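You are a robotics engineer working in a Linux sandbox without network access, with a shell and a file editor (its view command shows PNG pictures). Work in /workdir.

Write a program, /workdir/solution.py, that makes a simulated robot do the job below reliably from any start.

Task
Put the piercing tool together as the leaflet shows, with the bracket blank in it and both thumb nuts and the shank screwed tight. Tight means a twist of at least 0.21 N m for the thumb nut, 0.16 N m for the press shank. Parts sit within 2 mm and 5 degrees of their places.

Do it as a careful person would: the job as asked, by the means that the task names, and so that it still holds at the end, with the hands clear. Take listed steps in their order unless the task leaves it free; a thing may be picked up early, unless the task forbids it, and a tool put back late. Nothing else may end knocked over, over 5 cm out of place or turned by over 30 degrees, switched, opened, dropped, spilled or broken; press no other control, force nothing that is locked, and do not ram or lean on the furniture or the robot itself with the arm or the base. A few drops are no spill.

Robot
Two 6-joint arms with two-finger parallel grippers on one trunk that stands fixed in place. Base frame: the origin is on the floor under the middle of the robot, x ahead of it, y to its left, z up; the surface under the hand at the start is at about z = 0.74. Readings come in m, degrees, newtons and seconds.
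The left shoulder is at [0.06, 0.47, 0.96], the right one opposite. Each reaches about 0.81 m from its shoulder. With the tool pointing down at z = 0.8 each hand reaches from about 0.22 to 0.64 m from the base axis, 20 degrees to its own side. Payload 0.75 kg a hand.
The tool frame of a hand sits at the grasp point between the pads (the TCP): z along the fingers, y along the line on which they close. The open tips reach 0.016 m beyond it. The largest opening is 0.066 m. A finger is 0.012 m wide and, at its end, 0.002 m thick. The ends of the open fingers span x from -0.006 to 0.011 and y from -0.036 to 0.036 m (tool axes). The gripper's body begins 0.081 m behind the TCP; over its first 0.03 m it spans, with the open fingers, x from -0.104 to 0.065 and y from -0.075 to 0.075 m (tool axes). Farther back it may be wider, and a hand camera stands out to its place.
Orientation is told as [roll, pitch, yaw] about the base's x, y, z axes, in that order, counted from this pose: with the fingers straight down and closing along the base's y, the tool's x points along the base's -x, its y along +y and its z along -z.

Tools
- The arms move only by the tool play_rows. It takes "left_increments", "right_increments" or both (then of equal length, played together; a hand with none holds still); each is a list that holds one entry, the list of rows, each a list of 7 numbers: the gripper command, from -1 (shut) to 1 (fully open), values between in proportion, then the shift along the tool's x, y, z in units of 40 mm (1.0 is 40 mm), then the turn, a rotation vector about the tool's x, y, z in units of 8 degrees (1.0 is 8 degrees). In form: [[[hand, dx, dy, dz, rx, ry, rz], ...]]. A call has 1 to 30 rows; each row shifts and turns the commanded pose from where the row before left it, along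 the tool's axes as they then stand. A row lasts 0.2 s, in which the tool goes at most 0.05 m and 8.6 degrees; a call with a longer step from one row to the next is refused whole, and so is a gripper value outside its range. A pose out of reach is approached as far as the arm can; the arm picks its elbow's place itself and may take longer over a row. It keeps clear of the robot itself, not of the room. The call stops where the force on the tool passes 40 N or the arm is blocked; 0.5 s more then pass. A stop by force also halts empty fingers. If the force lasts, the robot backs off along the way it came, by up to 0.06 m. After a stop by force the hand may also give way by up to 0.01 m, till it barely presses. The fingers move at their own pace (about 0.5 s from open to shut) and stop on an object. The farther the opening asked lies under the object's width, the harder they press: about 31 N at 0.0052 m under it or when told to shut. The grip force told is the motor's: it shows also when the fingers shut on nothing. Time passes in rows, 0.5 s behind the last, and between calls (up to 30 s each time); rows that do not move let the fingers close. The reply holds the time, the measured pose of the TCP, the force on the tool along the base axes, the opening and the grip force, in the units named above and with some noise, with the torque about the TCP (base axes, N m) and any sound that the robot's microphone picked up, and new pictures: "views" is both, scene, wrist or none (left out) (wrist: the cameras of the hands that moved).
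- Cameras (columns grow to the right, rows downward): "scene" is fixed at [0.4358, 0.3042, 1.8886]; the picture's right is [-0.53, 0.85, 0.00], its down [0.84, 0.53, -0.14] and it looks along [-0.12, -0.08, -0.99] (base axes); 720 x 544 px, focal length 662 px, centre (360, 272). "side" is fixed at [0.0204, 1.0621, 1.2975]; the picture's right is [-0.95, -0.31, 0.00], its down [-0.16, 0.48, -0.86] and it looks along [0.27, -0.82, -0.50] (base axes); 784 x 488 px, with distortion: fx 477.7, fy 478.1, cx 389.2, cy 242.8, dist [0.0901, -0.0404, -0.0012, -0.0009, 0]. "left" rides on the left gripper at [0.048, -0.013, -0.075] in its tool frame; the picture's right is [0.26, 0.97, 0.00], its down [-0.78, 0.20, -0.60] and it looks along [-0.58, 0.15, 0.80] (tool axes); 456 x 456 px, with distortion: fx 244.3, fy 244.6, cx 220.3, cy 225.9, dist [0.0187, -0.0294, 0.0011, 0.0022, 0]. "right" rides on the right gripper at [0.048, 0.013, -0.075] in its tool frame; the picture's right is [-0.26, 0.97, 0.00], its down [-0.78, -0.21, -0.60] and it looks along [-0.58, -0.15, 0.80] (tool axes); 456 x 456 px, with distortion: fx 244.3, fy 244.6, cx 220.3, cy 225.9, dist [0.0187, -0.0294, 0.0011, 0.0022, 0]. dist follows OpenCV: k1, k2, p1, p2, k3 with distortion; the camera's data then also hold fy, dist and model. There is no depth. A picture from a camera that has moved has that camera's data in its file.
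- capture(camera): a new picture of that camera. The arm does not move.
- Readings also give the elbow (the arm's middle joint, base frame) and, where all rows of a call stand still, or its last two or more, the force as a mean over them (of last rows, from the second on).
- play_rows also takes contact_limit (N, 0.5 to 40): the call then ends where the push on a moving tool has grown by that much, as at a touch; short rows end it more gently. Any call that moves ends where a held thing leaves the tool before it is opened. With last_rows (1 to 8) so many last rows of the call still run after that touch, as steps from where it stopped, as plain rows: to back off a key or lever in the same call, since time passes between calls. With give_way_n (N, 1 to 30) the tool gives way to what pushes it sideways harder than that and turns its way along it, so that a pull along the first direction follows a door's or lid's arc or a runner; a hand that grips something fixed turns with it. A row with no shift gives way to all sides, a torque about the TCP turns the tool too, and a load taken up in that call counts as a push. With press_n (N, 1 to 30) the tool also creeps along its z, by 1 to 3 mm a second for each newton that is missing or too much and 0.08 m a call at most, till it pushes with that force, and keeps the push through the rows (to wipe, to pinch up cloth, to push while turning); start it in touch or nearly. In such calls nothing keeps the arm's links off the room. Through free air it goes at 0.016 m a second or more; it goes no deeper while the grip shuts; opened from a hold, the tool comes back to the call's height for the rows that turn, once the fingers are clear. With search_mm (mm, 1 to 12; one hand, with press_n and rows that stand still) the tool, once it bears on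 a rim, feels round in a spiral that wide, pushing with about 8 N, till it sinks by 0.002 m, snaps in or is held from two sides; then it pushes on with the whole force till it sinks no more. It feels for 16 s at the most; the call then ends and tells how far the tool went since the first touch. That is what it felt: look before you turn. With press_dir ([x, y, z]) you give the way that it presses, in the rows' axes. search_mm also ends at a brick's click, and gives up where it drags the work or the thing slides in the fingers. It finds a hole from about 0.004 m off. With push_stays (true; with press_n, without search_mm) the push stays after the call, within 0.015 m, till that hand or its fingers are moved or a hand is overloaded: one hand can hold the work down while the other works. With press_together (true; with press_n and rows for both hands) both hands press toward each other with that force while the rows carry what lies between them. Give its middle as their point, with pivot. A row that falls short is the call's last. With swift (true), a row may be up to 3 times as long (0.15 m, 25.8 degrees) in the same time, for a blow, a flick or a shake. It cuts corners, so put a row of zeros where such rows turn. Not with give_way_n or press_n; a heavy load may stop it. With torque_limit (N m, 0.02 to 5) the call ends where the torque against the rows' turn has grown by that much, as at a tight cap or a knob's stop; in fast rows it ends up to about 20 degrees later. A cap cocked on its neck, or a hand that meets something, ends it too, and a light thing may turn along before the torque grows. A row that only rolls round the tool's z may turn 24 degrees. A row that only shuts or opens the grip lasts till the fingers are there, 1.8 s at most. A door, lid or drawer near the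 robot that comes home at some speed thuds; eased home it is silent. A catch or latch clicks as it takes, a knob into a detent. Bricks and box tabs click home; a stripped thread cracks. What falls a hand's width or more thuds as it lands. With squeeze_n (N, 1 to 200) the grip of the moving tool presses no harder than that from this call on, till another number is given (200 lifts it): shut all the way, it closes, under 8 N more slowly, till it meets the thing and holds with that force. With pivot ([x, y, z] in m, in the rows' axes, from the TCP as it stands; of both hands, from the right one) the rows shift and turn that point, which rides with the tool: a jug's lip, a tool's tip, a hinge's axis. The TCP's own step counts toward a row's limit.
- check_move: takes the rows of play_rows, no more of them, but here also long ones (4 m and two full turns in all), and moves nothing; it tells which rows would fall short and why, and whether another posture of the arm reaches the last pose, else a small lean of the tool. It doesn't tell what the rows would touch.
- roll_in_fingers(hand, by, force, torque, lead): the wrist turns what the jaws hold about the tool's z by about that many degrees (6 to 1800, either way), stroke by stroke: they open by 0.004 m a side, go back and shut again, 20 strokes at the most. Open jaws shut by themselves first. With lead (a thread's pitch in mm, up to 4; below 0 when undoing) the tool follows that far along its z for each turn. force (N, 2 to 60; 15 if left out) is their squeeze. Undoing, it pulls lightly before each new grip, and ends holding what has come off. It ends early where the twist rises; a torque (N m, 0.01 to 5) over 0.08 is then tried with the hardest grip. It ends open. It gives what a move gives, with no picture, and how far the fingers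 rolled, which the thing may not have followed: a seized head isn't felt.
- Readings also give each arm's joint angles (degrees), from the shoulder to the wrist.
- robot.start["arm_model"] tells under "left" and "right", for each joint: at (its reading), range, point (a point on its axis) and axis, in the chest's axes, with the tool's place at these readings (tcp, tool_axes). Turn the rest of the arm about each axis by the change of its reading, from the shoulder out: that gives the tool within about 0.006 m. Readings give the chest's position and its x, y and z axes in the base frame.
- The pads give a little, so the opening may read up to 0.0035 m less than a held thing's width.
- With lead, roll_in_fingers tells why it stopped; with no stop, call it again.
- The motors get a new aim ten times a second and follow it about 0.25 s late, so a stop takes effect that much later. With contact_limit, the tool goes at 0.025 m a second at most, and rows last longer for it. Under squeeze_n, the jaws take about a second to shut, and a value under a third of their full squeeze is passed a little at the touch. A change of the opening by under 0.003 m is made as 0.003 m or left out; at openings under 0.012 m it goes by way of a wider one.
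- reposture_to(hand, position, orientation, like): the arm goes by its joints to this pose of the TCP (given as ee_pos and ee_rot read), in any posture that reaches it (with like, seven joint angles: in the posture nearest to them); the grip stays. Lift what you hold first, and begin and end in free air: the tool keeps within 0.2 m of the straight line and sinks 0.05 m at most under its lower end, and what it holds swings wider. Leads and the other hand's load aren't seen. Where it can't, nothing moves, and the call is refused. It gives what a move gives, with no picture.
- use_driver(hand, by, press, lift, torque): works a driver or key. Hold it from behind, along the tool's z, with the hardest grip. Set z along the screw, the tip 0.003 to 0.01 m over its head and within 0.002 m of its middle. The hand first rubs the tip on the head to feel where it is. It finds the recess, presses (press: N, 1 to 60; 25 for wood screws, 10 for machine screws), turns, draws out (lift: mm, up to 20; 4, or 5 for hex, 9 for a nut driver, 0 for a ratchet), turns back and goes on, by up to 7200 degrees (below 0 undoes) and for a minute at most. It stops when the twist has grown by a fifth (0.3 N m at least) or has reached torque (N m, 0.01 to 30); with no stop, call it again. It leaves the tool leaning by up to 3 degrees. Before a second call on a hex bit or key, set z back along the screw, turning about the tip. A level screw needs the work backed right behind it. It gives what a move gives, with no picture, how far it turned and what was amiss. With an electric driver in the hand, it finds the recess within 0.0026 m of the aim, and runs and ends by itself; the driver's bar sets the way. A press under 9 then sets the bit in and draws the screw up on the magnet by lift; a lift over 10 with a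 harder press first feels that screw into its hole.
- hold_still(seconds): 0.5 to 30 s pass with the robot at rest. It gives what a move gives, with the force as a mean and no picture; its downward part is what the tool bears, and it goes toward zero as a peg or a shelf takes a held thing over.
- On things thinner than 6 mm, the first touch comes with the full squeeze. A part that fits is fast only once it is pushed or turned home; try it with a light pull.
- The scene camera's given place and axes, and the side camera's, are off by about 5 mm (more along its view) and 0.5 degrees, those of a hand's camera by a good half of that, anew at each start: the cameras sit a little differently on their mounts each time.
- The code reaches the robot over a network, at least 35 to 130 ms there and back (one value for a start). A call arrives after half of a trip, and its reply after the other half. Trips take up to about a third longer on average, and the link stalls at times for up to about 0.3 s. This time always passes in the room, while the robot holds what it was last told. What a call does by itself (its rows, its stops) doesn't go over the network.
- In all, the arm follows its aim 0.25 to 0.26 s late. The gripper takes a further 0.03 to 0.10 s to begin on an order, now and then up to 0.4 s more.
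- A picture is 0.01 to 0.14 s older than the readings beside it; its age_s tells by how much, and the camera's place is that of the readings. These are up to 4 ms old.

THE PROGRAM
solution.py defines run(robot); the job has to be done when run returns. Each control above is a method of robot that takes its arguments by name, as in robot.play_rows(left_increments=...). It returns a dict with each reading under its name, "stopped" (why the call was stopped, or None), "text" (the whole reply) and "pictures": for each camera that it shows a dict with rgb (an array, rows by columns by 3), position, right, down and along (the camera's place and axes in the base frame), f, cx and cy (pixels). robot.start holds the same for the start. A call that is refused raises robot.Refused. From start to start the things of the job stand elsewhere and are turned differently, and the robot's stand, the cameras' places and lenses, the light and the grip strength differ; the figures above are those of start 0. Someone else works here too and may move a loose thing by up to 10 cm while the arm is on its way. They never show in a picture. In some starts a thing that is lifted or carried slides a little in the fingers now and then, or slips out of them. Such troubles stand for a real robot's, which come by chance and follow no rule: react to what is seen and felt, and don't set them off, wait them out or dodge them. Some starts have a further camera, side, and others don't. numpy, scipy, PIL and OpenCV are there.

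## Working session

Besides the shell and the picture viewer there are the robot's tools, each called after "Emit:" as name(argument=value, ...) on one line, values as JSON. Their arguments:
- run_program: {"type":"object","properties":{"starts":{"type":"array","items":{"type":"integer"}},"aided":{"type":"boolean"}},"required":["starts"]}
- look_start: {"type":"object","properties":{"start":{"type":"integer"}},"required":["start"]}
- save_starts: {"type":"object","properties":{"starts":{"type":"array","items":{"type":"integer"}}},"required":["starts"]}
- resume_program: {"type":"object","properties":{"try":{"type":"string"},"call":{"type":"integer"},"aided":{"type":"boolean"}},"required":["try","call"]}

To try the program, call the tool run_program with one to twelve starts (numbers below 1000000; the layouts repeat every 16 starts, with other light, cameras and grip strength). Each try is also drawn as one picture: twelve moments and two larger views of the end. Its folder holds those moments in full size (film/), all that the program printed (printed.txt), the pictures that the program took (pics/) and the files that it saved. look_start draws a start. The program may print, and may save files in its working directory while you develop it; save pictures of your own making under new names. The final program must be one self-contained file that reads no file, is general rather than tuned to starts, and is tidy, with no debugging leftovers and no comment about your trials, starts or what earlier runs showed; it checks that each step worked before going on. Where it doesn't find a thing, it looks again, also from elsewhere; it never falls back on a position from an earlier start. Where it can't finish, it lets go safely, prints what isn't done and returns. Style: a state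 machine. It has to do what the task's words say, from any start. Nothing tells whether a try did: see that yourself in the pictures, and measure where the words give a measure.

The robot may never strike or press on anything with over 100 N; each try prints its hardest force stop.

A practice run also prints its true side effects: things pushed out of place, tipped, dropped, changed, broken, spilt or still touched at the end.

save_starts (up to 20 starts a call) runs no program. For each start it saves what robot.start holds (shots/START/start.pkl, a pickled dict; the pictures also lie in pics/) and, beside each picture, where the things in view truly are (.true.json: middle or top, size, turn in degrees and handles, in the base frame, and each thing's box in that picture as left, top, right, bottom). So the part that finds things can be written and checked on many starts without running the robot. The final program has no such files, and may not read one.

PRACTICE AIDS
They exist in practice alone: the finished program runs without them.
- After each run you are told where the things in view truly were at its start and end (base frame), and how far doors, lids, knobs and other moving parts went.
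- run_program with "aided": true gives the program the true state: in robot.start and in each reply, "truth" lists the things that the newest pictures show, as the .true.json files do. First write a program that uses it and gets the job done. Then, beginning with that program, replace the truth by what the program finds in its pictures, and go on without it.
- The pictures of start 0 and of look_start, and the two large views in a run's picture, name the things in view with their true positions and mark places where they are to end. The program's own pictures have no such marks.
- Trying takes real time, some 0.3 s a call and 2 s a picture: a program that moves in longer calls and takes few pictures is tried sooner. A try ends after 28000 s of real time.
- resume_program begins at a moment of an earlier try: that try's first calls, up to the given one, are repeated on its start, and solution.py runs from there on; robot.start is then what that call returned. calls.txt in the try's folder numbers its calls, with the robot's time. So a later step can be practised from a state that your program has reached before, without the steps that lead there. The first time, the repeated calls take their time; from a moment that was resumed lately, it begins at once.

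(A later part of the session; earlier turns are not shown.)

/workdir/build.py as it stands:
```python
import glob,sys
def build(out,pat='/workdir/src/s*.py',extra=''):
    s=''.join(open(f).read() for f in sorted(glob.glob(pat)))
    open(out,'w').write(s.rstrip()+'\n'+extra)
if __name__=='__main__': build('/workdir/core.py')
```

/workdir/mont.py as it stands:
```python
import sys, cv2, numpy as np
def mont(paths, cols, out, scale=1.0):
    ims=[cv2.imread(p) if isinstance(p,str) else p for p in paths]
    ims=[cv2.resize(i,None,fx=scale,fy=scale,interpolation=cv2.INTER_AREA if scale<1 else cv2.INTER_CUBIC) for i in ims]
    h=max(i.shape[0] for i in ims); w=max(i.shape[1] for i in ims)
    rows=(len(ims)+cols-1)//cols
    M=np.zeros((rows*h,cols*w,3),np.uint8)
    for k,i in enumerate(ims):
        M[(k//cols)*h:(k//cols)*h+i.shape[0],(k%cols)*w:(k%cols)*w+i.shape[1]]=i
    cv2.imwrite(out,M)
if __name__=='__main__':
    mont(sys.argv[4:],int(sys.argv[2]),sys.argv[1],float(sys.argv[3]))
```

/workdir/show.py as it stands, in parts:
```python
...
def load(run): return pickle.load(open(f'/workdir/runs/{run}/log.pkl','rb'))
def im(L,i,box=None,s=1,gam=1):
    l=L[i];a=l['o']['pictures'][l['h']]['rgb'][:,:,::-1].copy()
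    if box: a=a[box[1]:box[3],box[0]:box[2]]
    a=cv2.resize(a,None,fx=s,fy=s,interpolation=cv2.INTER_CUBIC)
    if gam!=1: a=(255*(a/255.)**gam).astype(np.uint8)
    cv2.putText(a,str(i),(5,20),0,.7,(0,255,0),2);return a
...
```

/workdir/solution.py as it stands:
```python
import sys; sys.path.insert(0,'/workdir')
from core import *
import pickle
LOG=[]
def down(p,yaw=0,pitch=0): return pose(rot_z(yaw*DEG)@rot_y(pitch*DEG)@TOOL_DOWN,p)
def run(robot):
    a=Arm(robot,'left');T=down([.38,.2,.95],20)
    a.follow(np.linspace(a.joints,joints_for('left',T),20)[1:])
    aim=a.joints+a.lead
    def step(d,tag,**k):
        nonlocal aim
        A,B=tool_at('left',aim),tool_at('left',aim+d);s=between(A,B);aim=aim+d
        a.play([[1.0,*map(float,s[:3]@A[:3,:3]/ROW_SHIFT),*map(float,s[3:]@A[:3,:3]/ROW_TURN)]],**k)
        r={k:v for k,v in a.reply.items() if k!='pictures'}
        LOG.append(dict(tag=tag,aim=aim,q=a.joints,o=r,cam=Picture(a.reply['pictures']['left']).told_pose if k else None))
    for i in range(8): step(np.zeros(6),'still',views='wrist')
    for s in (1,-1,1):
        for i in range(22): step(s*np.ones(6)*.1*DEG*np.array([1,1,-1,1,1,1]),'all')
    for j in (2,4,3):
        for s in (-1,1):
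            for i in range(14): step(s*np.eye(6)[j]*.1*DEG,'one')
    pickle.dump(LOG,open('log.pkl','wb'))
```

```bash
cd /workdir; cat src/s50_table.py t_find.py; cat exp_survey.py
```

```text
# ------------------------------------------------------------------ finding things on the table

CELL = 2 * MM
MAP_CORNER, MAP_SIZE = np.array([-0.1, -0.9]), (560, 950)  # rows run along x, columns along y
MAP_POINTS = np.dstack([*np.meshgrid(*[c + CELL * np.arange(n) for c, n in zip(MAP_CORNER, MAP_SIZE)], indexing="ij"),
                        np.full(MAP_SIZE, TABLE)]).astype(np.float32)


def disc(radius):
    size = 2 * int(round(radius / CELL)) + 1
    return cv2.getStructuringElement(cv2.MORPH_ELLIPSE, (size, size))


def fill_hull(image, cells, value=1):
    """Fills the convex hull of (row, column) points, given with fractions."""
    hull = cv2.convexHull(np.round(np.clip(cells[:, ::-1], -8000, 8000) * 16).astype(np.int32))
    cv2.fillConvexPoly(image, hull, value, cv2.LINE_8, 4)


def ramp(values, low, high):
    return np.clip((values - low) / (high - low), 0, 1).astype(np.float32)


class Find:
    """A kind of thing that may rest at a place, with how well its silhouette explains what is seen there."""

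    def __init__(self, kind, rest, place, gain, likeness):
        self.kind, self.rest, self.place, self.gain, self.likeness = kind, rest, place, gain, likeness
        self.pose = rest.at(*place)


class TableView:
    """A picture laid out on the table's plane, with a measure of what is not bare wood."""

    def __init__(self, picture, camera, screens):
        self.eye = camera[:3, 3]
        seen = carry(inverse(camera), MAP_POINTS)
        pixels = picture.project(seen)
        sharp = (np.linalg.norm(seen, axis=2) * np.sqrt(np.linalg.norm(seen, axis=2) / (self.eye[2] - TABLE))
                 < 3.4 * MM * picture.focal[0])
        self.known = picture.covers(pixels) & (seen[..., 2] > 0.02) & sharp
        for shape, T, margin in screens:
            self.known &= ~self.silhouette(shape, T, margin)
        logs = np.log(picture.sample(cv2.GaussianBlur(picture.rgb, (0, 0), 0.8), pixels) + 8)
        warmth, greenness = logs[..., 0] - logs[..., 2], 2 * logs[..., 1] - logs[..., 0] - logs[..., 2]
        x, y = MAP_POINTS[..., 0], MAP_POINTS[..., 1]
        middle = self.known & (x > 0.2) & (x < 0.75) & (y > -0.4) & (y < 0.7)
        if middle.sum() < 500:
            middle = np.ones(MAP_SIZE, bool)
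        wood = middle & (warmth > np.percentile(warmth[middle], 80) - 0.15)
        warmth, greenness = warmth - np.median(warmth[wood]), greenness - np.median(greenness[wood])
        self.wood = self._largest_areas(self.known & (np.abs(warmth) < 0.12) & (np.abs(greenness) < 0.09))
        top = np.zeros(MAP_SIZE, np.uint8)
        if self.wood.any():
            fill_hull(top, np.argwhere(self.wood & ~ndimage.binary_erosion(self.wood)))
        self.top = top > 0
        self.known &= cv2.erode(top, disc(4 * MM)) > 0
        light, weight = logs.mean(2), self.wood.astype(np.float32)
        near = [cv2.blur(m, (17, 17)) + 0.01 * cv2.blur(m, (81, 81)) for m in (light * weight, weight)]
        self.light = light - near[0] / np.maximum(near[1], 1e-6)
        brass, red = ramp(greenness, 0.09, 0.22), ramp(-greenness, 0.25, 0.5)
        self.matter = np.max([ramp(-warmth, 0.07, 0.27), ramp(-self.light, 0.35, 0.7), ramp(self.light, 0.2, 0.45), brass, red], 0)
        self.colours = {"brass": brass, "red": red, "steel": np.clip(self.matter - brass - red, 0, 1),
                        "orange": ramp(warmth, 0.05, 0.12) * (1 - brass) * (1 - red)}

    @staticmethod
    def _largest_areas(mask):
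        _, labels, stats, _ = cv2.connectedComponentsWithStats(cv2.morphologyEx(mask.astype(np.uint8), cv2.MORPH_OPEN, disc(4 * MM)))
        return (labels > 0) & (stats[labels, cv2.CC_STAT_AREA] * CELL ** 2 > 0.004)

    def _cast(self, shape, T):
        """For each solid, the cells on which its corners fall as seen from the eye."""
        for corners, _ in shape.solids:
            points = carry(T, corners)
            stretch = (self.eye[2] - TABLE) / np.maximum(self.eye[2] - points[:, 2:], 4 * MM)
            yield (self.eye[:2] + (points[:, :2] - self.eye[:2]) * stretch - MAP_CORNER) / CELL

    def silhouette(self, shape, T, margin=0.0):
        mask = np.zeros(MAP_SIZE, np.uint8)
        for cells in self._cast(shape, T):
            fill_hull(mask, cells)
        return (cv2.dilate(mask, disc(margin)) if margin else mask) > 0

    def _template(self, shape, T):
        """The softened silhouette with a border, and the cell at which it begins."""
        solids = list(self._cast(shape, T))
        cells = np.vstack(solids)
        low = np.maximum(np.floor(cells.min(0)).astype(int) - 5, -200)
        size = np.minimum(np.ceil(cells.max(0)).astype(int) + 6, np.array(MAP_SIZE) + 200) - low
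        fine = 3 if size.max() < 150 else 1
        mask = np.zeros(np.maximum(size, 1) * fine, np.float32)
        for cells in solids:
            fill_hull(mask, (cells - low + 0.5) * fine - 0.5)
        mask = cv2.resize(mask, None, fx=1 / fine, fy=1 / fine, interpolation=cv2.INTER_AREA)
        return cv2.GaussianBlur(mask, (0, 0), 0.6), low

    @staticmethod
    def _window(image, low, size):
        return cv2.warpAffine(image, np.array([[1.0, 0, -low[1]], [0, 1.0, -low[0]]]), (int(size[1]), int(size[0])),
                              flags=cv2.INTER_NEAREST)

    def match(self, kind, rest, place, reach, yaws, free):
        """The best place for kind within reach of place, judged on the free cells; None if nothing there is like it."""
        weight = free.astype(np.float32)
        matter = (self.colours["orange"] if kind.colour == "orange" else self.matter) * weight
        least_seen, slack, best = 0.12 if kind is LEAFLET else 0.62, np.ceil(np.ones(2) * reach / CELL).astype(int), None
        for yaw in yaws:
            template, low = self._template(kind.shape, rest.at(place[0], place[1], yaw))
            window = low - slack, np.array(template.shape) + 2 * slack
            overlap = cv2.matchTemplate(self._window(matter, *window), template, cv2.TM_CCORR)
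            energy = np.maximum(cv2.matchTemplate(self._window(weight, *window), template ** 2, cv2.TM_CCORR), 1e-3)
            seen = energy / max((template ** 2).sum(), 1e-3)
            gain = np.where(seen > least_seen, overlap ** 2 / energy * (1 if kind is LEAFLET else np.sqrt(seen)), 0)
            step = np.array(np.unravel_index(gain.argmax(), gain.shape))
            if gain.max() > (best[0] if best else 0):
                best = gain.max(), yaw, step - slack, template, low, overlap[tuple(step)], energy[tuple(step)]
        if best is None:
            return None
        gain, yaw, step, template, low, overlap, energy = best
        around = self._window(matter, low + step, template.shape) * cv2.dilate((template > 0.5).astype(np.uint8), disc(8 * MM))
        colour = self._window(self.colours[kind.colour] * weight, low + step, template.shape)
        likeness = overlap / np.sqrt(energy * (around ** 2).sum() + 1e-6)
        if overlap < (0.4 if energy < 250 else 0.6) * energy or likeness < 0.72 or (colour * template).sum() < 0.4 * overlap:
            return None
        return Find(kind, rest, (*(np.array(place[:2]) + step * CELL), yaw), gain, likeness)

    def match_all_ways(self, kind, rest, place, reach, free):
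        stride = np.clip(4 * MM / kind.shape.radius, 4 * DEG, 12 * DEG)
        yaws = np.arange(-125, -54, 5) * DEG if kind is LEAFLET else np.arange(0, rest.period + 1e-6, stride)
        find = self.match(kind, rest, place, reach, yaws, free)
        for _ in range(2):
            if find:
                yaws = find.place[2] + (np.linspace(-1, 1, 7) * stride if rest.period else np.zeros(1))
                find = self.match(kind, rest, find.place, 0.15 * kind.shape.radius + 4 * MM, yaws, free)
        return find

    def search(self, kinds, free):
        """What rests on the free cells: of the kinds, those that explain the patches there best."""
        finds, free, tried = [], free.copy(), {}
        for _ in range(3):
            rivals = []
            for colour in sorted({kind.colour for kind in kinds}):
                patches = cv2.morphologyEx(((self.colours[colour] > 0.4) & free).astype(np.uint8), cv2.MORPH_CLOSE, disc(2 * MM))
                for column, row, columns, rows, area in cv2.connectedComponentsWithStats(patches)[2][1:]:
                    key = colour, column, row, columns, rows, area
                    if area >= 14 and key not in tried:
                        tried[key] = self._explain([k for k in kinds if k.colour == colour], key, free)
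                        rivals += tried[key]
            for find in sorted(rivals, key=lambda rival: -rival.gain):
                cells = self.silhouette(find.kind.shape, find.pose)
                if (free & cells).sum() > 0.7 * (self.known & cells).sum() or find.kind is LEAFLET:
                    if not (find.kind is LEAFLET and any(other.kind is LEAFLET for other in finds)):
                        finds.append(find)
                        free &= ~self.silhouette(find.kind.shape, find.pose, 12 * MM if find.kind is LEAFLET else 4 * MM)
        return finds

    def _explain(self, kinds, patch, free):
        _, column, row, columns, rows, area = patch
        middle = MAP_CORNER + CELL * np.array([row + rows / 2, column + columns / 2])
        finds = []
        for kind in kinds:
            for rest in kind.rests[kind is PUNCH:]:
                height = carry(rest.pose, kind.shape.middle)[2] * (kind is not LEAFLET)
                place = middle + (self.eye[:2] - middle) * min(height / (self.eye[2] - TABLE), 0.8)
                size = self._template(kind.shape, rest.at(*place, -90 * DEG))[0].sum()
                if (0.1 if kind is LEAFLET else 0.3) * size < area < 14 * size:
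                    reach = CELL * np.array([rows, columns]) / 2 + 0.25 * kind.shape.radius
                    finds.append(self.match_all_ways(kind, rest, place, reach, free))
        return [find for find in finds if find]

    def lightness(self, shape, T):
        cells = self.silhouette(shape, T) & self.known
        return float(np.median(self.light[cells])) if cells.any() else 0.0


import build; build.build('core.py')
from core import *
import pickle,sys,json,glob,time
from mont import mont
class R: pass
def truth(s):
    T={}
    for f in glob.glob(f'shots/{s}/pics/*.true.json'):
        for x in json.load(open(f))['things']: T[(x['name'],tuple(x['centre']))]=x
    return list(T.values())
def draw(V,finds):
    a=(V.matter*V.known*200+~V.known*60).astype(np.uint8);a=np.dstack([a]*3)
    for f in finds:
        c=cv2.findContours(V.silhouette(f.kind.shape,f.pose).astype(np.uint8),cv2.RETR_EXTERNAL,cv2.CHAIN_APPROX_NONE)[0];cv2.drawContours(a,c,-1,(0,0,255),1)
    a=np.ascontiguousarray(a[::-1,::-1])
    for f in finds:
        r,c=np.array(MAP_SIZE)-(np.array(f.place[:2])-MAP_CORNER)/CELL;cv2.putText(a,f.kind.name.split()[-1][:3]+f.kind.name[:1]+str(f.kind.rests.index(f.rest)),(int(c)+6,int(r)-6),0,.4,(0,255,0),1)
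    return a[70:450,100:780]
if __name__=='__main__':
  I=[]
  for s in map(int,sys.argv[1:]):
    d=pickle.load(open(f'shots/{s}/start.pkl','rb'));P=Picture(d['pictures']['scene']);r=R();r.start=d;t0=time.process_time()
    sc=[(TRUNK,np.eye(4),8*MM)]+[(arm_shape(h,Arm(r,h).joints),np.eye(4),8*MM) for h in SIDES]
    V=TableView(P,P.told_pose,sc);F=V.search(KINDS,V.known);T=truth(s);out=[];used=set()
    for f in F:
        c=carry(f.pose,f.kind.shape.middle);k=min(range(len(T)),key=lambda i:length(c[:2]-T[i]['centre'][:2]));e=length(c[:2]-T[k]['centre'][:2])
        if f.kind in(BASE,BLOCK,LEAFLET): out.append(f'{f.kind.name[:6]}({f.place[0]:.3f},{f.place[1]:.3f},{f.place[2]/DEG:.0f})');continue
        if 'plate' in f.kind.name and f.kind is not DIE_PLATE: out.append(f"{T[k]['name'][:3]}:{V.lightness(f.kind.shape,f.pose):.2f}");used.add(k);continue
        if e>.03 or T[k]['name']!=f.kind.name or f.kind.rests.index(f.rest)!=(f.kind in(PUNCH,SHANK)): out.append(f"!{f.kind.name}/{f.kind.rests.index(f.rest)}~{T[k]['name']}:{e*1e3:.0f}:{f.likeness:.2f}")
        used.add(k)
    print(s,'%.1fs'%(time.process_time()-t0),' '.join(out),'| missing',[T[k]['name'][-5:] for k in range(len(T)) if k not in used and T[k]['name']!='leaflet'],'far %.3f'%(MAP_POINTS[V.top][:,0].max()))
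    I.append(draw(V,F))
  mont(I[:12],3,'v/a.png',.95)
import sys; sys.path.insert(0,'/workdir')
from core import *
import pickle
np.set_printoptions(precision=2,suppress=True,linewidth=170)
LOG=[]
def down(p,yaw=0,pitch=0): return pose(rot_z(yaw*DEG)@rot_y(pitch*DEG)@TOOL_DOWN,p)
def jgo(a,T,**k):
    q=joints_for(a.side,T); return a.follow(np.linspace(a.joints,q,20)[1:],**k)
def snap(robot,a,tag):
    a.capture();LOG.append(dict(tag=tag,h=a.side,o=a.reply,q=a.joints))
def run(robot):
    arms={s:Arm(robot,s) for s in SIDES};park={}
    for s,g in (('left',1),('right',-1)):
        park[s]=down([.06,g*.72,1.04],g*90);print(s,jgo(arms[s],park[s]),between(park[s],tool_at(s,arms[s].joints))*[1e3,1e3,1e3,57,57,57])
    LOG.append(dict(tag='scene',h='scene',o=robot.capture(camera='scene')))
    for s,g in (('left',1),('right',-1)):
        a=arms[s]
        for p in ([.36,g*.42,1.0],[.33,g*.12,1.0]):
            jgo(a,down(p,0,25));snap(robot,a,'survey')
        rng=np.random.default_rng(1)
        for i in range(5):
            T=down([rng.uniform(.3,.4),g*rng.uniform(.05,.3),rng.uniform(.9,.95)],rng.uniform(-60,60));E=[]
            for k in range(5):
                jgo(a,T);E.append(between(T,tool_at(s,a.joints))*[1e3,1e3,1e3,57,57,57]);LOG.append(dict(tag='servo',h=s,T=T,q=a.joints,lead=a.lead,k=k))
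            for k in range(4):
                T=raised(T,-.008);jgo(a,T);E.append(between(T,tool_at(s,a.joints))*[1e3,1e3,1e3,57,57,57]);LOG.append(dict(tag='servo',h=s,T=T,q=a.joints,lead=a.lead,k=5+k))
            print(s,np.array([length(e[:2]) for e in E]),np.array([e[2] for e in E]))
        jgo(a,park[s])
    pickle.dump(LOG,open('log.pkl','wb'))
```

View /workdir/start0/pics/000_scene.png

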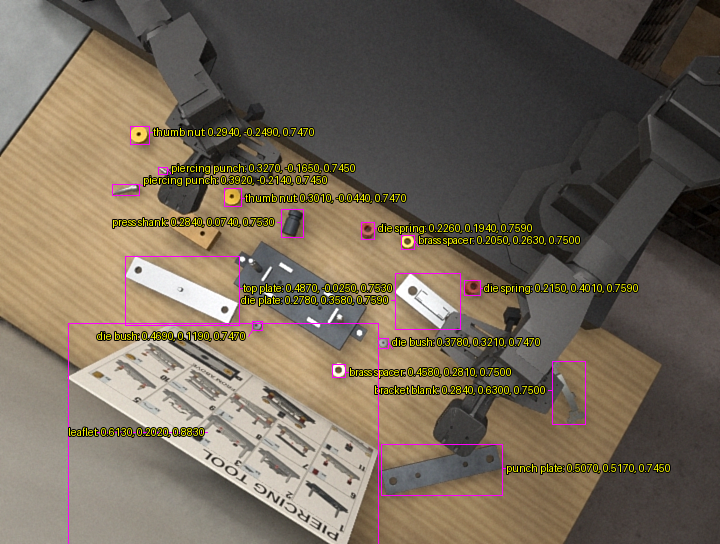

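```bash
cd /workdir; cat mont.py show.py; ls runs runs/006_start14 runs/006_start14/pics runs/003_start0 | head -70; python - <<'E'
import json,glob
d=json.load(open(glob.glob('shots/0/pics/*scene.true.json')[0]))
print({k:(v if k!='things' else None) for k,v in d.items()})
for t in d['things'][:20]: print({k:v for k,v in t.items() if k!='box'})
E
```

```text
import sys, cv2, numpy as np
def mont(paths, cols, out, scale=1.0):
    ims=[cv2.imread(p) if isinstance(p,str) else p for p in paths]
    ims=[cv2.resize(i,None,fx=scale,fy=scale,interpolation=cv2.INTER_AREA if scale<1 else cv2.INTER_CUBIC) for i in ims]
    h=max(i.shape[0] for i in ims); w=max(i.shape[1] for i in ims)
    rows=(len(ims)+cols-1)//cols
    M=np.zeros((rows*h,cols*w,3),np.uint8)
    for k,i in enumerate(ims):
        M[(k//cols)*h:(k//cols)*h+i.shape[0],(k%cols)*w:(k%cols)*w+i.shape[1]]=i
    cv2.imwrite(out,M)
if __name__=='__main__':
    mont(sys.argv[4:],int(sys.argv[2]),sys.argv[1],float(sys.argv[3]))
import pickle,sys,cv2,numpy as np
from mont import mont
def load(run): return pickle.load(open(f'/workdir/runs/{run}/log.pkl','rb'))
def im(L,i,box=None,s=1,gam=1):
    l=L[i];a=l['o']['pictures'][l['h']]['rgb'][:,:,::-1].copy()
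    if box: a=a[box[1]:box[3],box[0]:box[2]]
    a=cv2.resize(a,None,fx=s,fy=s,interpolation=cv2.INTER_CUBIC)
    if gam!=1: a=(255*(a/255.)**gam).astype(np.uint8)
    cv2.putText(a,str(i),(5,20),0,.7,(0,255,0),2);return a
def camof(p):
    T=np.eye(4);T[:3,:3]=np.array([p['right'],p['down'],p['along']]).T;T[:3,3]=p['position'];return T
def proj(p,P,T=None):
    T=camof(p) if T is None else T
    c=(P-T[:3,3])@T[:3,:3];x=c[...,0]/c[...,2];y=c[...,1]/c[...,2]
    k1,k2,p1,p2,k3=p.get('dist',np.zeros(5));r=x*x+y*y;k=1+r*(k1+r*(k2+r*k3))
    u=p['f']*(x*k+2*p1*x*y+p2*(r+2*x*x))+p['cx'];v=p.get('fy',p['f'])*(y*k+p1*(r+2*y*y)+2*p2*x*y)+p['cy']
    return np.stack([u,v],-1)
def rect(p,c,yaw,w,h,s,gam=.7,T=None,grid=10):
    a=np.radians(yaw);X,Y=np.meshgrid((np.arange(int(w*s))-w*s/2)/s,-(np.arange(int(h*s))-h*s/2)/s)
    P=np.stack([c[0]+(X*np.cos(a)-Y*np.sin(a))/1e3,c[1]+(X*np.sin(a)+Y*np.cos(a))/1e3,0*X+c[2]],-1)
    uv=proj(p,P,T).astype(np.float32)
    o=cv2.remap(p['rgb'][:,:,::-1].copy(),uv[...,0],uv[...,1],cv2.INTER_CUBIC);o=(255*(o/255.)**gam).astype(np.uint8)
    if grid:
      for x in range(-300,300,grid):
        for y in range(-300,300,grid):
            cv2.circle(o,(int(w*s/2+x*s),int(h*s/2-y*s)),2 if x==0 or y==0 else 1,(0,0,255) if x==0 or y==0 else (0,255,0),-1)
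    return o
def pic(L,i): return L[i]['o']['pictures'][L[i]['h']]
runs:
002_start0
003_start0
004_start1
004_start5
004_start9
005_start0
005_start1
005_start2
005_start3
005_start4
005_start5
005_start6
005_start7
006_start14
007_start14

runs/003_start0:
calls.txt
film
film.png
log.pkl
pics
printed.txt
solution.py

runs/006_start14:
calls.txt
film
film.png
log.pkl
pics
printed.txt
solution.py

runs/006_start14/pics:
000_left.json
000_left.png
000_right.json
000_right.png
000_scene.json
000_scene.png
000_side.json
000_side.png
005_scene.json
005_scene.png
007_left.json
007_left.png
010_left.json
010_left.png
066_right.json
066_right.png
069_right.json
069_right.png
{'time_s': 0.0, 'things': None}
{'name': 'die plate', 'centre': [0.278, 0.358, 0.759], 'size': [0.128, 0.044, 0.038], 'yaw': -97.0, 'tilt': 0, 'foot_top_z': [0.74, 0.777]}
{'name': 'bracket blank', 'centre': [0.284, 0.63, 0.75], 'size': [0.106, 0.033, 0.02], 'yaw': 57.0, 'tilt': 0, 'foot_top_z': [0.74, 0.76]}
{'name': 'punch plate', 'centre': [0.507, 0.517, 0.745], 'size': [0.2, 0.04, 0.01], 'yaw': 135.0, 'tilt': 0, 'foot_top_z': [0.74, 0.75]}
{'name': 'top plate', 'centre': [0.487, -0.025, 0.753], 'size': [0.2, 0.04, 0.026], 'yaw': 98.0, 'tilt': 0, 'foot_top_z': [0.74, 0.765]}
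{'name': 'die bush', 'centre': [0.469, 0.119, 0.747], 'size': [0.016, 0.016, 0.014], 'yaw': 13.0, 'tilt': 0, 'foot_top_z': [0.74, 0.754]}
{'name': 'brass spacer', 'centre': [0.205, 0.263, 0.75], 'size': [0.022, 0.022, 0.02], 'yaw': -64.0, 'tilt': 0, 'foot_top_z': [0.74, 0.76]}
{'name': 'die spring', 'centre': [0.226, 0.194, 0.759], 'size': [0.023, 0.023, 0.038], 'yaw': -12.0, 'tilt': 0, 'foot_top_z': [0.74, 0.778]}
{'name': 'piercing punch', 'centre': [0.392, -0.214, 0.745], 'size': [0.014, 0.014, 0.048], 'yaw': -134.0, 'tilt': 84, 'foot_top_z': [0.736, 0.755]}
{'name': 'die bush', 'centre': [0.378, 0.321, 0.747], 'size': [0.016, 0.016, 0.014], 'yaw': 148.0, 'tilt': 0, 'foot_top_z': [0.74, 0.754]}
{'name': 'brass spacer', 'centre': [0.458, 0.281, 0.75], 'size': [0.022, 0.022, 0.02], 'yaw': 44.0, 'tilt': 0, 'foot_top_z': [0.74, 0.76]}
{'name': 'die spring', 'centre': [0.215, 0.401, 0.759], 'size': [0.023, 0.023, 0.038], 'yaw': -71.0, 'tilt': 0, 'foot_top_z': [0.74, 0.778]}
{'name': 'piercing punch', 'centre': [0.327, -0.165, 0.745], 'size': [0.014, 0.014, 0.048], 'yaw': 175.0, 'tilt': 84, 'foot_top_z': [0.735, 0.755]}
{'name': 'thumb nut', 'centre': [0.301, -0.044, 0.747], 'size': [0.03, 0.03, 0.015], 'yaw': 138.0, 'tilt': 0, 'foot_top_z': [0.74, 0.755]}
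{'name': 'thumb nut', 'centre': [0.294, -0.249, 0.747], 'size': [0.03, 0.03, 0.015], 'yaw': -115.0, 'tilt': 0, 'foot_top_z': [0.74, 0.755]}
{'name': 'press shank', 'centre': [0.284, 0.074, 0.753], 'size': [0.027, 0.027, 0.044], 'yaw': 13.0, 'tilt': 90, 'foot_top_z': [0.74, 0.767]}
{'name': 'leaflet', 'centre': [0.613, 0.202, 0.883], 'size': [0.42, 0.145, 0.287], 'yaw': -89.0, 'tilt': 0, 'foot_top_z': [0.74, 1.027]}
```

```bash
cd /workdir; python - <<'E'
from show import *
L=load('003_start0')
print(len(L),[ (i,l['tag'],l['h']) for i,l in enumerate(L)])
print(L[0].keys(), L[0]['o'].keys())
mont([im(L,i) for i in (0,3,8,14,30,50)],3,'v/a.png',.9)
E
cat runs/003_start0/solution.py | head -70; cat xlib.py
```

```text
import sys; sys.path.insert(0,'/workdir')
from xlib import *
def run(robot):
    L=A(robot,'left');R=A(robot,'right')
    try:
        R.go([0.3,-0.25,1.0],[0,0,0])
        B=[0.37,0.14,0.78]
        for d,rot in ((.26,[0,0,0]),(.26,[0,20,0]),(.24,[0,-15,0]),(.26,[0,0,-45]),(.26,[0,0,-90]),(.26,[0,0,-135]),(.26,[0,0,-90]),(.24,[0,-20,-90]),(.21,[0,-30,-45]),(.21,[0,-35,0]),(.26,[0,0,45]),(.26,[0,0,90])):
            L.look(B,d,rot,tag='base')
        L.go([0.37,0.22,0.95],[0,0,0])
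        for z in (0.92,0.89):
            L.go([0.37,0.22,z],[0,0,0],views='wrist',tag='post')
        L.go([0.37,0.14,0.92],[0,0,0],views='wrist',tag='base')
        L.go([0.37,0.14,0.86],[0,0,0],views='wrist',tag='base')
        L.go([0.37,0.14,0.83],[0,0,0],views='wrist',tag='base')
        L.go([0.35,0.2,0.95],[0,0,0])
        L.look([0.37,0.22,0.83],0.15,[0,-45,0],tag='post')
        L.go([0.35,0.3,0.95],[0,0,0])
        for nm,P in (('die',[0.278,0.358,0.76]),('blank',[0.284,0.63,0.75])):
            for d,rot in ((.15,[0,0,0]),(.15,[0,20,0]),(.15,[0,0,-60]),(.15,[0,0,-120]),(.15,[0,0,-60]),(.15,[0,0,60]),(.15,[0,0,120]),(.15,[0,0,57]),(.125,[0,0,57]),(.125,[0,0,-33])):
                if nm=='die' and d<.14: d=.135
                L.look(P,d,rot,tag=nm)
            L.go([0.35,0.5,0.9],[0,0,0])
        for d,rot in ((.2,[0,0,45]),(.2,[0,10,0]),(.16,[0,-10,45])):
            L.look([0.507,0.517,0.745],d,rot,tag='pplate')
        L.go([0.38,0.55,0.82],[0,0,0])
        for g in (1,0.5,0,-0.3,-0.6,-0.8,-1):
            L.go([0.38,0.55,0.82],g=g,views='wrist',tag='finger',n=4)
        for ax in range(3):
            p=L.p.copy()
            for k in [1]*8+[-1]*10:
                p[ax]+=k*0.001
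                L.go(p,tag='step')
        o=L.go([0.38,0.55,0.76],tag='down')
        o=L.go([0.38,0.55,0.74],tag='touch',contact_limit=4,n=10,views='wrist');print(o['text'])
        for k in range(3): L.go(L.p,tag='still',n=3)
        for k in range(6): L.go(L.p-[0,0,.002],tag='push',tail=3)
        for k in range(10): L.go(L.p+[0,0,.002],tag='push',tail=3)
        L.go([0.38,0.55,0.95],g=1)
        for d,rot in ((.26,[0,0,0]),(.26,[0,0,45]),(.26,[0,-10,80])):
            R.look([0.35,0.06,0.78],d,rot,tag='base')
        for nm,P in (('block',[0.36,-0.07,0.76]),('punch',[0.392,-0.214,0.745]),('nut',[0.294,-0.249,0.747]),('shank',[0.284,0.03,0.753])):
            for d,rot in ((.15,[0,0,0]),(.15,[0,0,60]),(.15,[0,0,-50]),(.14,[0,-15,0])):
                R.look(P,d+(.03 if nm in('block','shank') else -.01),rot,tag=nm)
        R.go([0.35,-0.1,0.95],[0,0,0])
        for d,rot in ((.2,[0,-10,0]),(.2,[0,-10,40])):
            R.look([0.47,-0.04,0.75],d,rot,tag='tplate')
    finally: dump()
import numpy as np, pickle, time
from scipy.spatial.transform import Rotation as Rot
R0=np.diag([-1.,1,-1])
def RR(rpy): return Rot.from_euler('xyz',rpy,degrees=True).as_matrix()@R0
def rpy(R): return Rot.from_matrix(R@R0).as_euler('xyz',degrees=True)
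LOG=[]
def dump(): pickle.dump(LOG,open('log.pkl','wb'))
class A:
    def __init__(s,robot,h):
        s.r=robot;s.h=h;s.last=robot.start
        s.p=np.array(s.last[h+'_ee_pos']);s.R=RR(s.last[h+'_ee_rot']);s.g=1
        if not LOG: LOG.append(dict(tag='start',o=robot.start))
    def go(s,p,rot=None,g=None,views='none',tag='',n=None,step=0.03,tail=0,**k):
        if g is not None:s.g=g
        p=np.array(p,float);R=s.R if rot is None else (RR(rot) if np.ndim(rot)==1 else rot)
        rv=Rot.from_matrix(s.R.T@R).as_rotvec()
        n=n or int(max(1,np.ceil(np.linalg.norm(p-s.p)/step),np.ceil(np.degrees(np.linalg.norm(rv))/7)))
        rows=[];Rc=s.R
        for i in range(n):
            rows.append([s.g,*(Rc.T@(p-s.p)/n/0.04),*(np.degrees(rv)/n/8)])
            Rc=Rc@Rot.from_rotvec(rv/n).as_matrix()
        rows+=[[s.g,0,0,0,0,0,0]]*tail
        rows=[[float(x) for x in r] for r in rows]
        t0=time.time()
        o=s.r.play_rows(**{s.h+'_increments':[rows]},views=views,**k)
        s.p=p;s.R=R;s.last=o
        e=(np.array(o[s.h+'_ee_pos'])-p)*1e3
        LOG.append(dict(tag=tag,h=s.h,p=p,R=R,o=o))
        extra=[l for l in o['text'].split('\n') if not l.startswith(('t:','left','right','chest'))]
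        print(len(LOG)-1,tag,s.h,'cmd',np.round(p,4),np.round(rpy(R),1),'err',np.round(e,1),np.round(np.array(o[s.h+'_ee_rot'])-rpy(R),1),o[s.h+'_contact_force'],o[s.h+'_opening'],o['stopped'],o['t'],extra,'%.1fs'%(time.time()-t0))
        if np.linalg.norm(e)>14 or o['stopped']:
            print('resync');s.p=np.array(o[s.h+'_ee_pos']);s.R=RR(o[s.h+'_ee_rot'])
        return o
    def look(s,pt,dist,rot,aim=(0,-0.35),**k):
        """put pt at distance dist on the camera ray aim"""
        sg=1 if s.h=='left' else -1
        cp=np.array([.048,-.013*sg,-.075]);r=np.array([.26*sg,.97,0]);d=np.array([-.78,.2*sg,-.6]);a=np.array([-.58,.15*sg,.8])
        ray=a+aim[0]*r+aim[1]*d;ray/=np.linalg.norm(ray)
        R=RR(rot);p=np.array(pt)-R@(cp+dist*ray)
        return s.go(p,rot,views='wrist',**k)Traceback (most recent call last):
  File "<stdin>", line 3, in <module>
KeyError: 'h'
```

View /workdir/v/a.png

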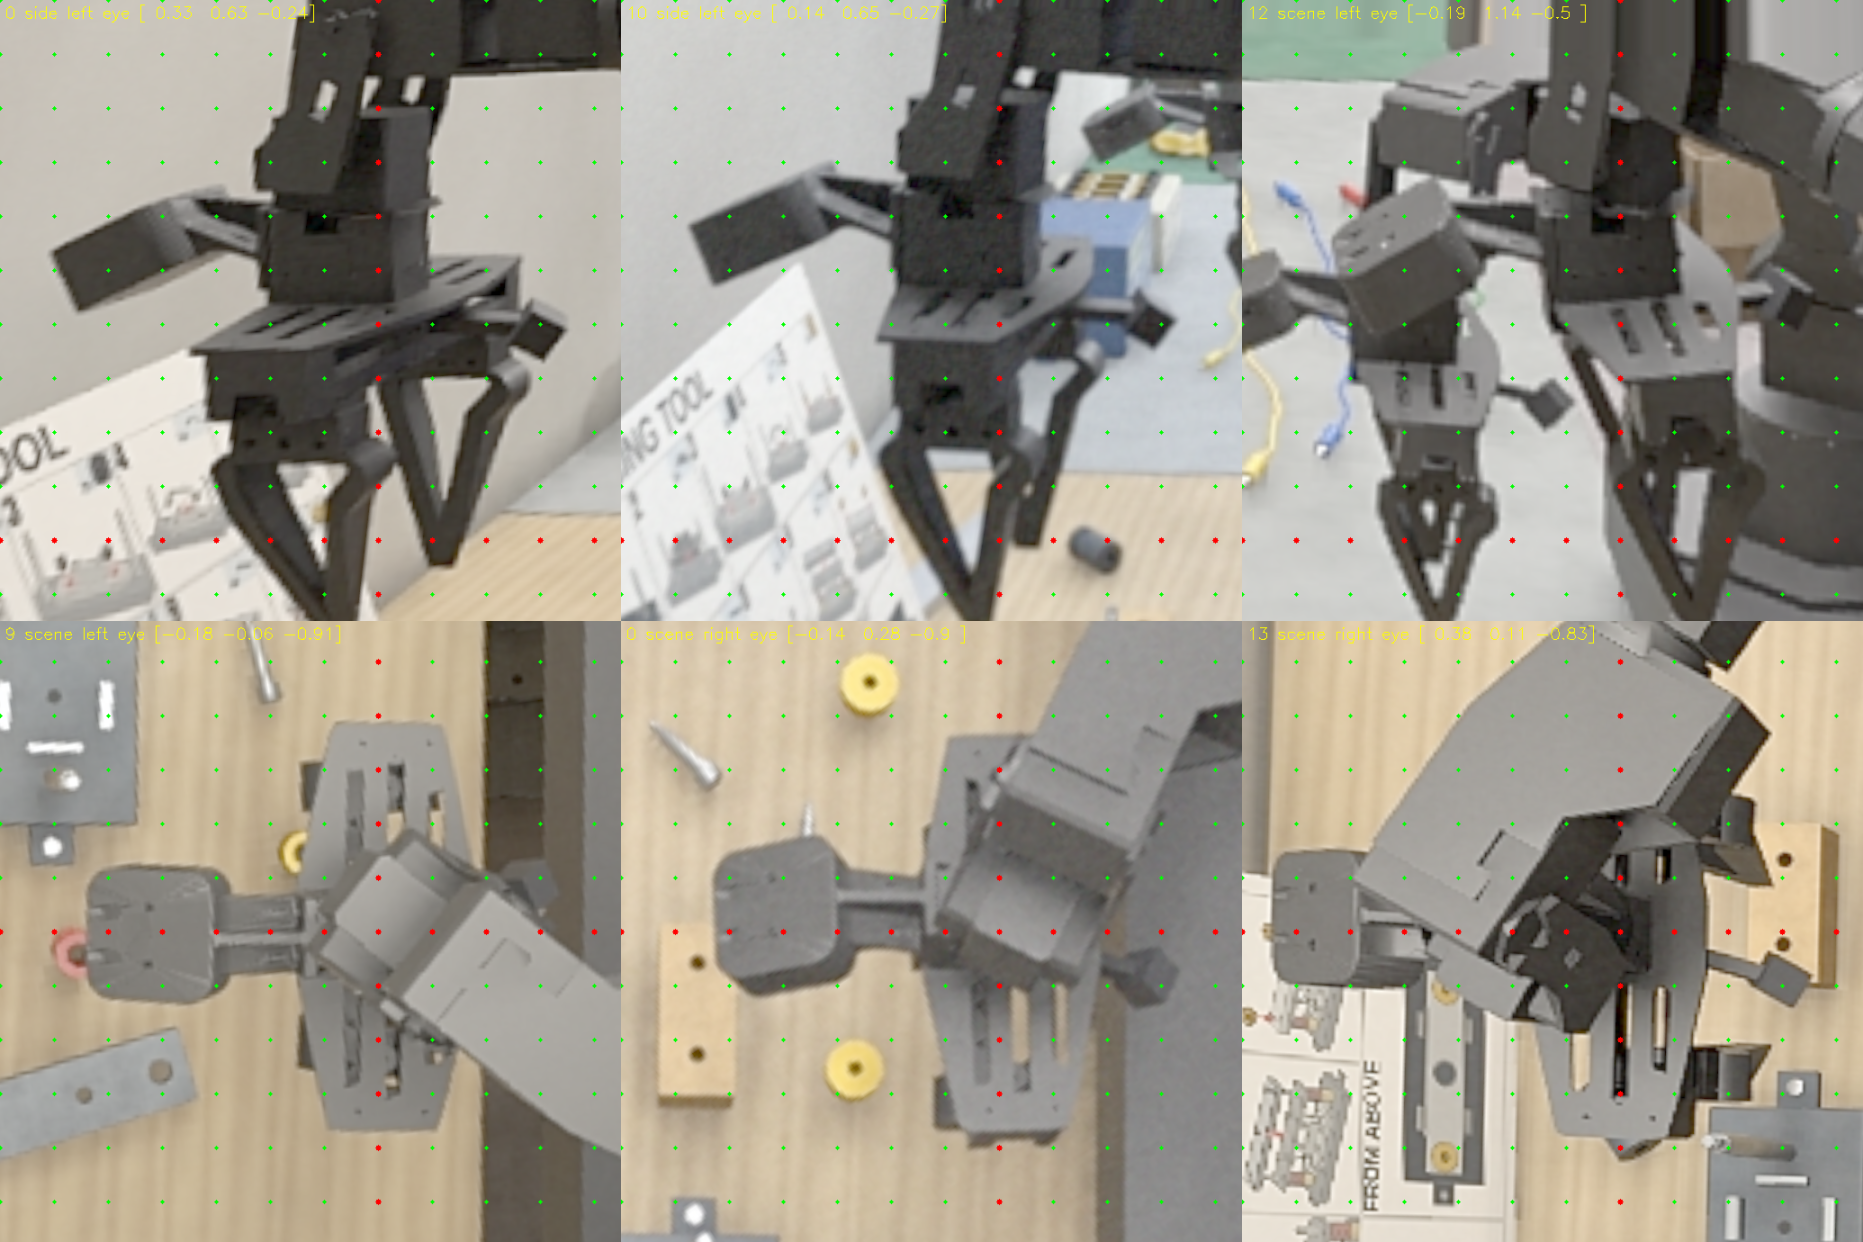

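```bash
cd /workdir; python - <<'E'
from show import *
L=load('003_start0')
print([ (i,l['tag'],l.get('h','')[:1]) for i,l in enumerate(L) if l['o'].get('pictures')])
print(L[3].keys(), L[3]['o'].keys())
mont([im(L,i) for i in (2,6,15,18,23,33)],3,'v/a.png',.9)
E
```

```text
[(0, 'start', ''), (2, 'base', 'l'), (3, 'base', 'l'), (4, 'base', 'l'), (5, 'base', 'l'), (6, 'base', 'l'), (7, 'base', 'l'), (8, 'base', 'l'), (9, 'base', 'l'), (10, 'base', 'l'), (11, 'base', 'l'), (12, 'base', 'l'), (13, 'base', 'l'), (15, 'post', 'l'), (16, 'post', 'l'), (17, 'base', 'l'), (18, 'base', 'l'), (19, 'base', 'l'), (21, 'post', 'l'), (23, 'die', 'l'), (24, 'die', 'l'), (25, 'die', 'l'), (26, 'die', 'l'), (27, 'die', 'l'), (28, 'die', 'l'), (29, 'die', 'l'), (30, 'die', 'l'), (31, 'die', 'l'), (32, 'die', 'l'), (34, 'blank', 'l'), (35, 'blank', 'l'), (36, 'blank', 'l'), (37, 'blank', 'l'), (38, 'blank', 'l'), (39, 'blank', 'l'), (40, 'blank', 'l'), (41, 'blank', 'l'), (42, 'blank', 'l'), (43, 'blank', 'l'), (45, 'pplate', 'l'), (46, 'pplate', 'l'), (47, 'pplate', 'l'), (49, 'finger', 'l'), (50, 'finger', 'l'), (51, 'finger', 'l'), (52, 'finger', 'l'), (53, 'finger', 'l'), (54, 'finger', 'l'), (55, 'finger', 'l'), (111, 'touch', 'l'), (132, 'base', 'r'), (133, 'base', 'r'), (134, 'base', 'r'), (135, 'block', 'r'), (136, 'block', 'r'), (137, 'block', 'r'), (138, 'block', 'r'), (139, 'punch', 'r'), (140, 'punch', 'r'), (141, 'punch', 'r'), (142, 'punch', 'r'), (143, 'nut', 'r'), (144, 'nut', 'r'), (145, 'nut', 'r'), (146, 'nut', 'r'), (147, 'shank', 'r'), (148, 'shank', 'r'), (149, 'shank', 'r'), (150, 'shank', 'r'), (152, 'tplate', 'r'), (153, 'tplate', 'r')]
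dict_keys(['tag', 'h', 'p', 'R', 'o']) dict_keys(['stopped', 'text', 't', 'left_ee_pos', 'left_ee_rot', 'left_contact_force', 'left_ft_torque', 'left_opening', 'left_grasp_force', 'left_joint angles', 'left_elbow', 'right_ee_pos', 'right_ee_rot', 'right_contact_force', 'right_ft_torque', 'right_opening', 'right_grasp_force', 'right_joint angles', 'right_elbow', "left joints allow a turn about the tool's z of", 'chest position', 'chest axes', 'truth', 'pictures'])Traceback (most recent call last):
  File "<stdin>", line 5, in <module>
  File "/workdir/show.py", line 5, in im
    l=L[i];a=l['o']['pictures'][l['h']]['rgb'][:,:,::-1].copy()
             ~~~~~~~~~~~~~~~~~~^^^^^^^^
KeyError: 'left'
```

View /workdir/v/a.png

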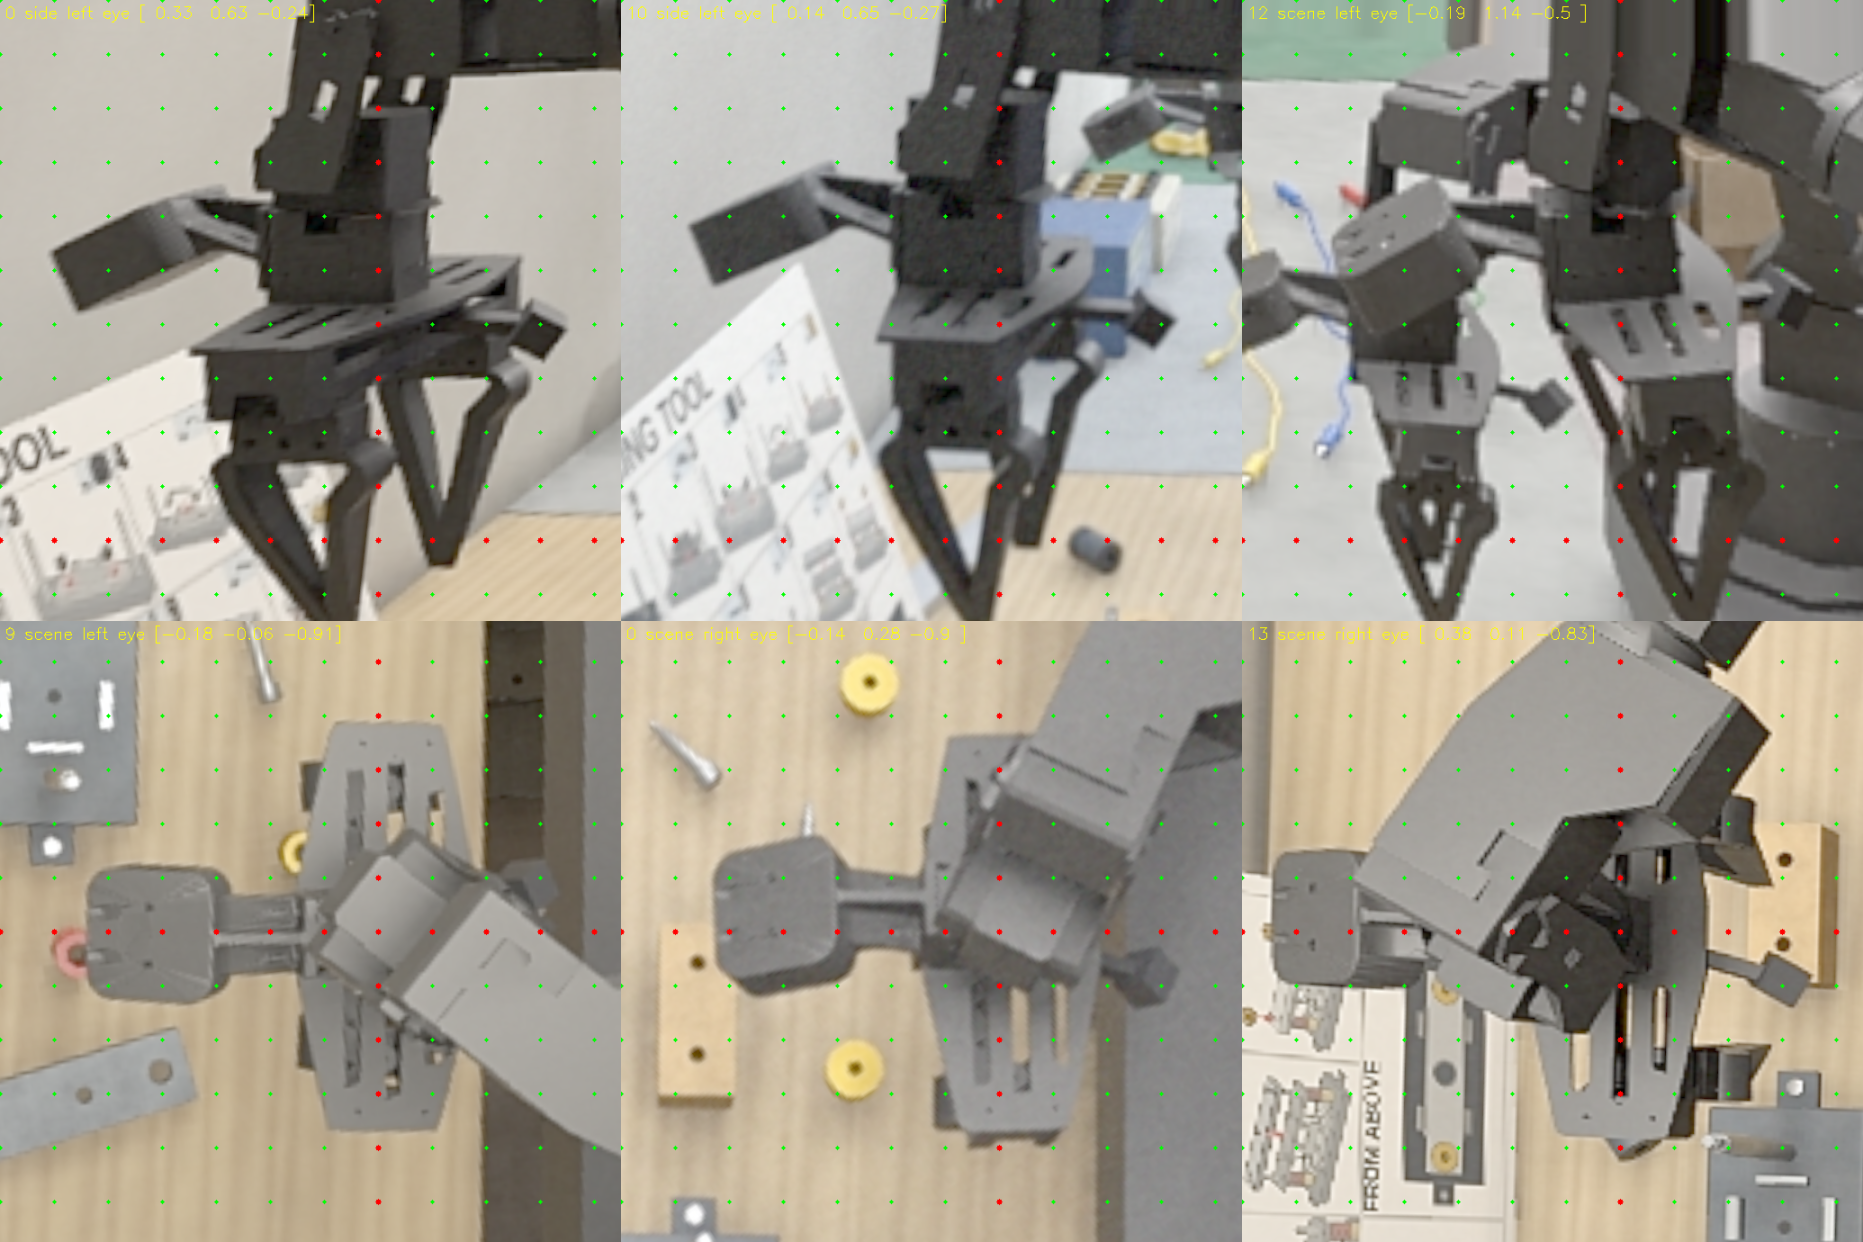

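```bash
cd /workdir; rm v/a.png; python - <<'E'
from show import *
L=load('003_start0')
mont([im(L,i) for i in (2,6,15,18,23,34)],3,'v/a.png',.9)
print(L[3]['o']['text'])
E
```

```text
t: 6.5
left_ee_pos: [0.4041, 0.1361, 0.9474]
left_ee_rot: [1.3, 19.7, 0.6]
left_contact_force: [-5.8, 4.5, -1.4]
left_ft_torque: [0.03, 0.01, 0.06]
left_opening: 0.066
left_grasp_force: 0.1
left_joint angles: [39.4, 38.5, 0.0, 55.8, 11.8, 101.7, 40.5]
left_elbow: [0.24, 0.322, 1.1582]
right_ee_pos: [0.2976, -0.2494, 0.9988]
right_ee_rot: [0.5, 0.2, 0.0]
right_contact_force: [1.4, 2.9, 0.9]
right_ft_torque: [-0.08, 0.01, -0.03]
right_opening: 0.066
right_grasp_force: 0.0
right_joint angles: [42.5, -5.4, 0.0, 108.0, 0.6, 77.2, 42.4]
right_elbow: [0.083, -0.4491, 1.2639]
left joints allow a turn about the tool's z of: [210.0, -130.0]
chest position: [0.0, -0.0001, 0.9601]
chest axes: [[1.0, 0.0, 0.0], [0.0, 1.0, 0.0], [0.0, 0.0, 1.0]]
```

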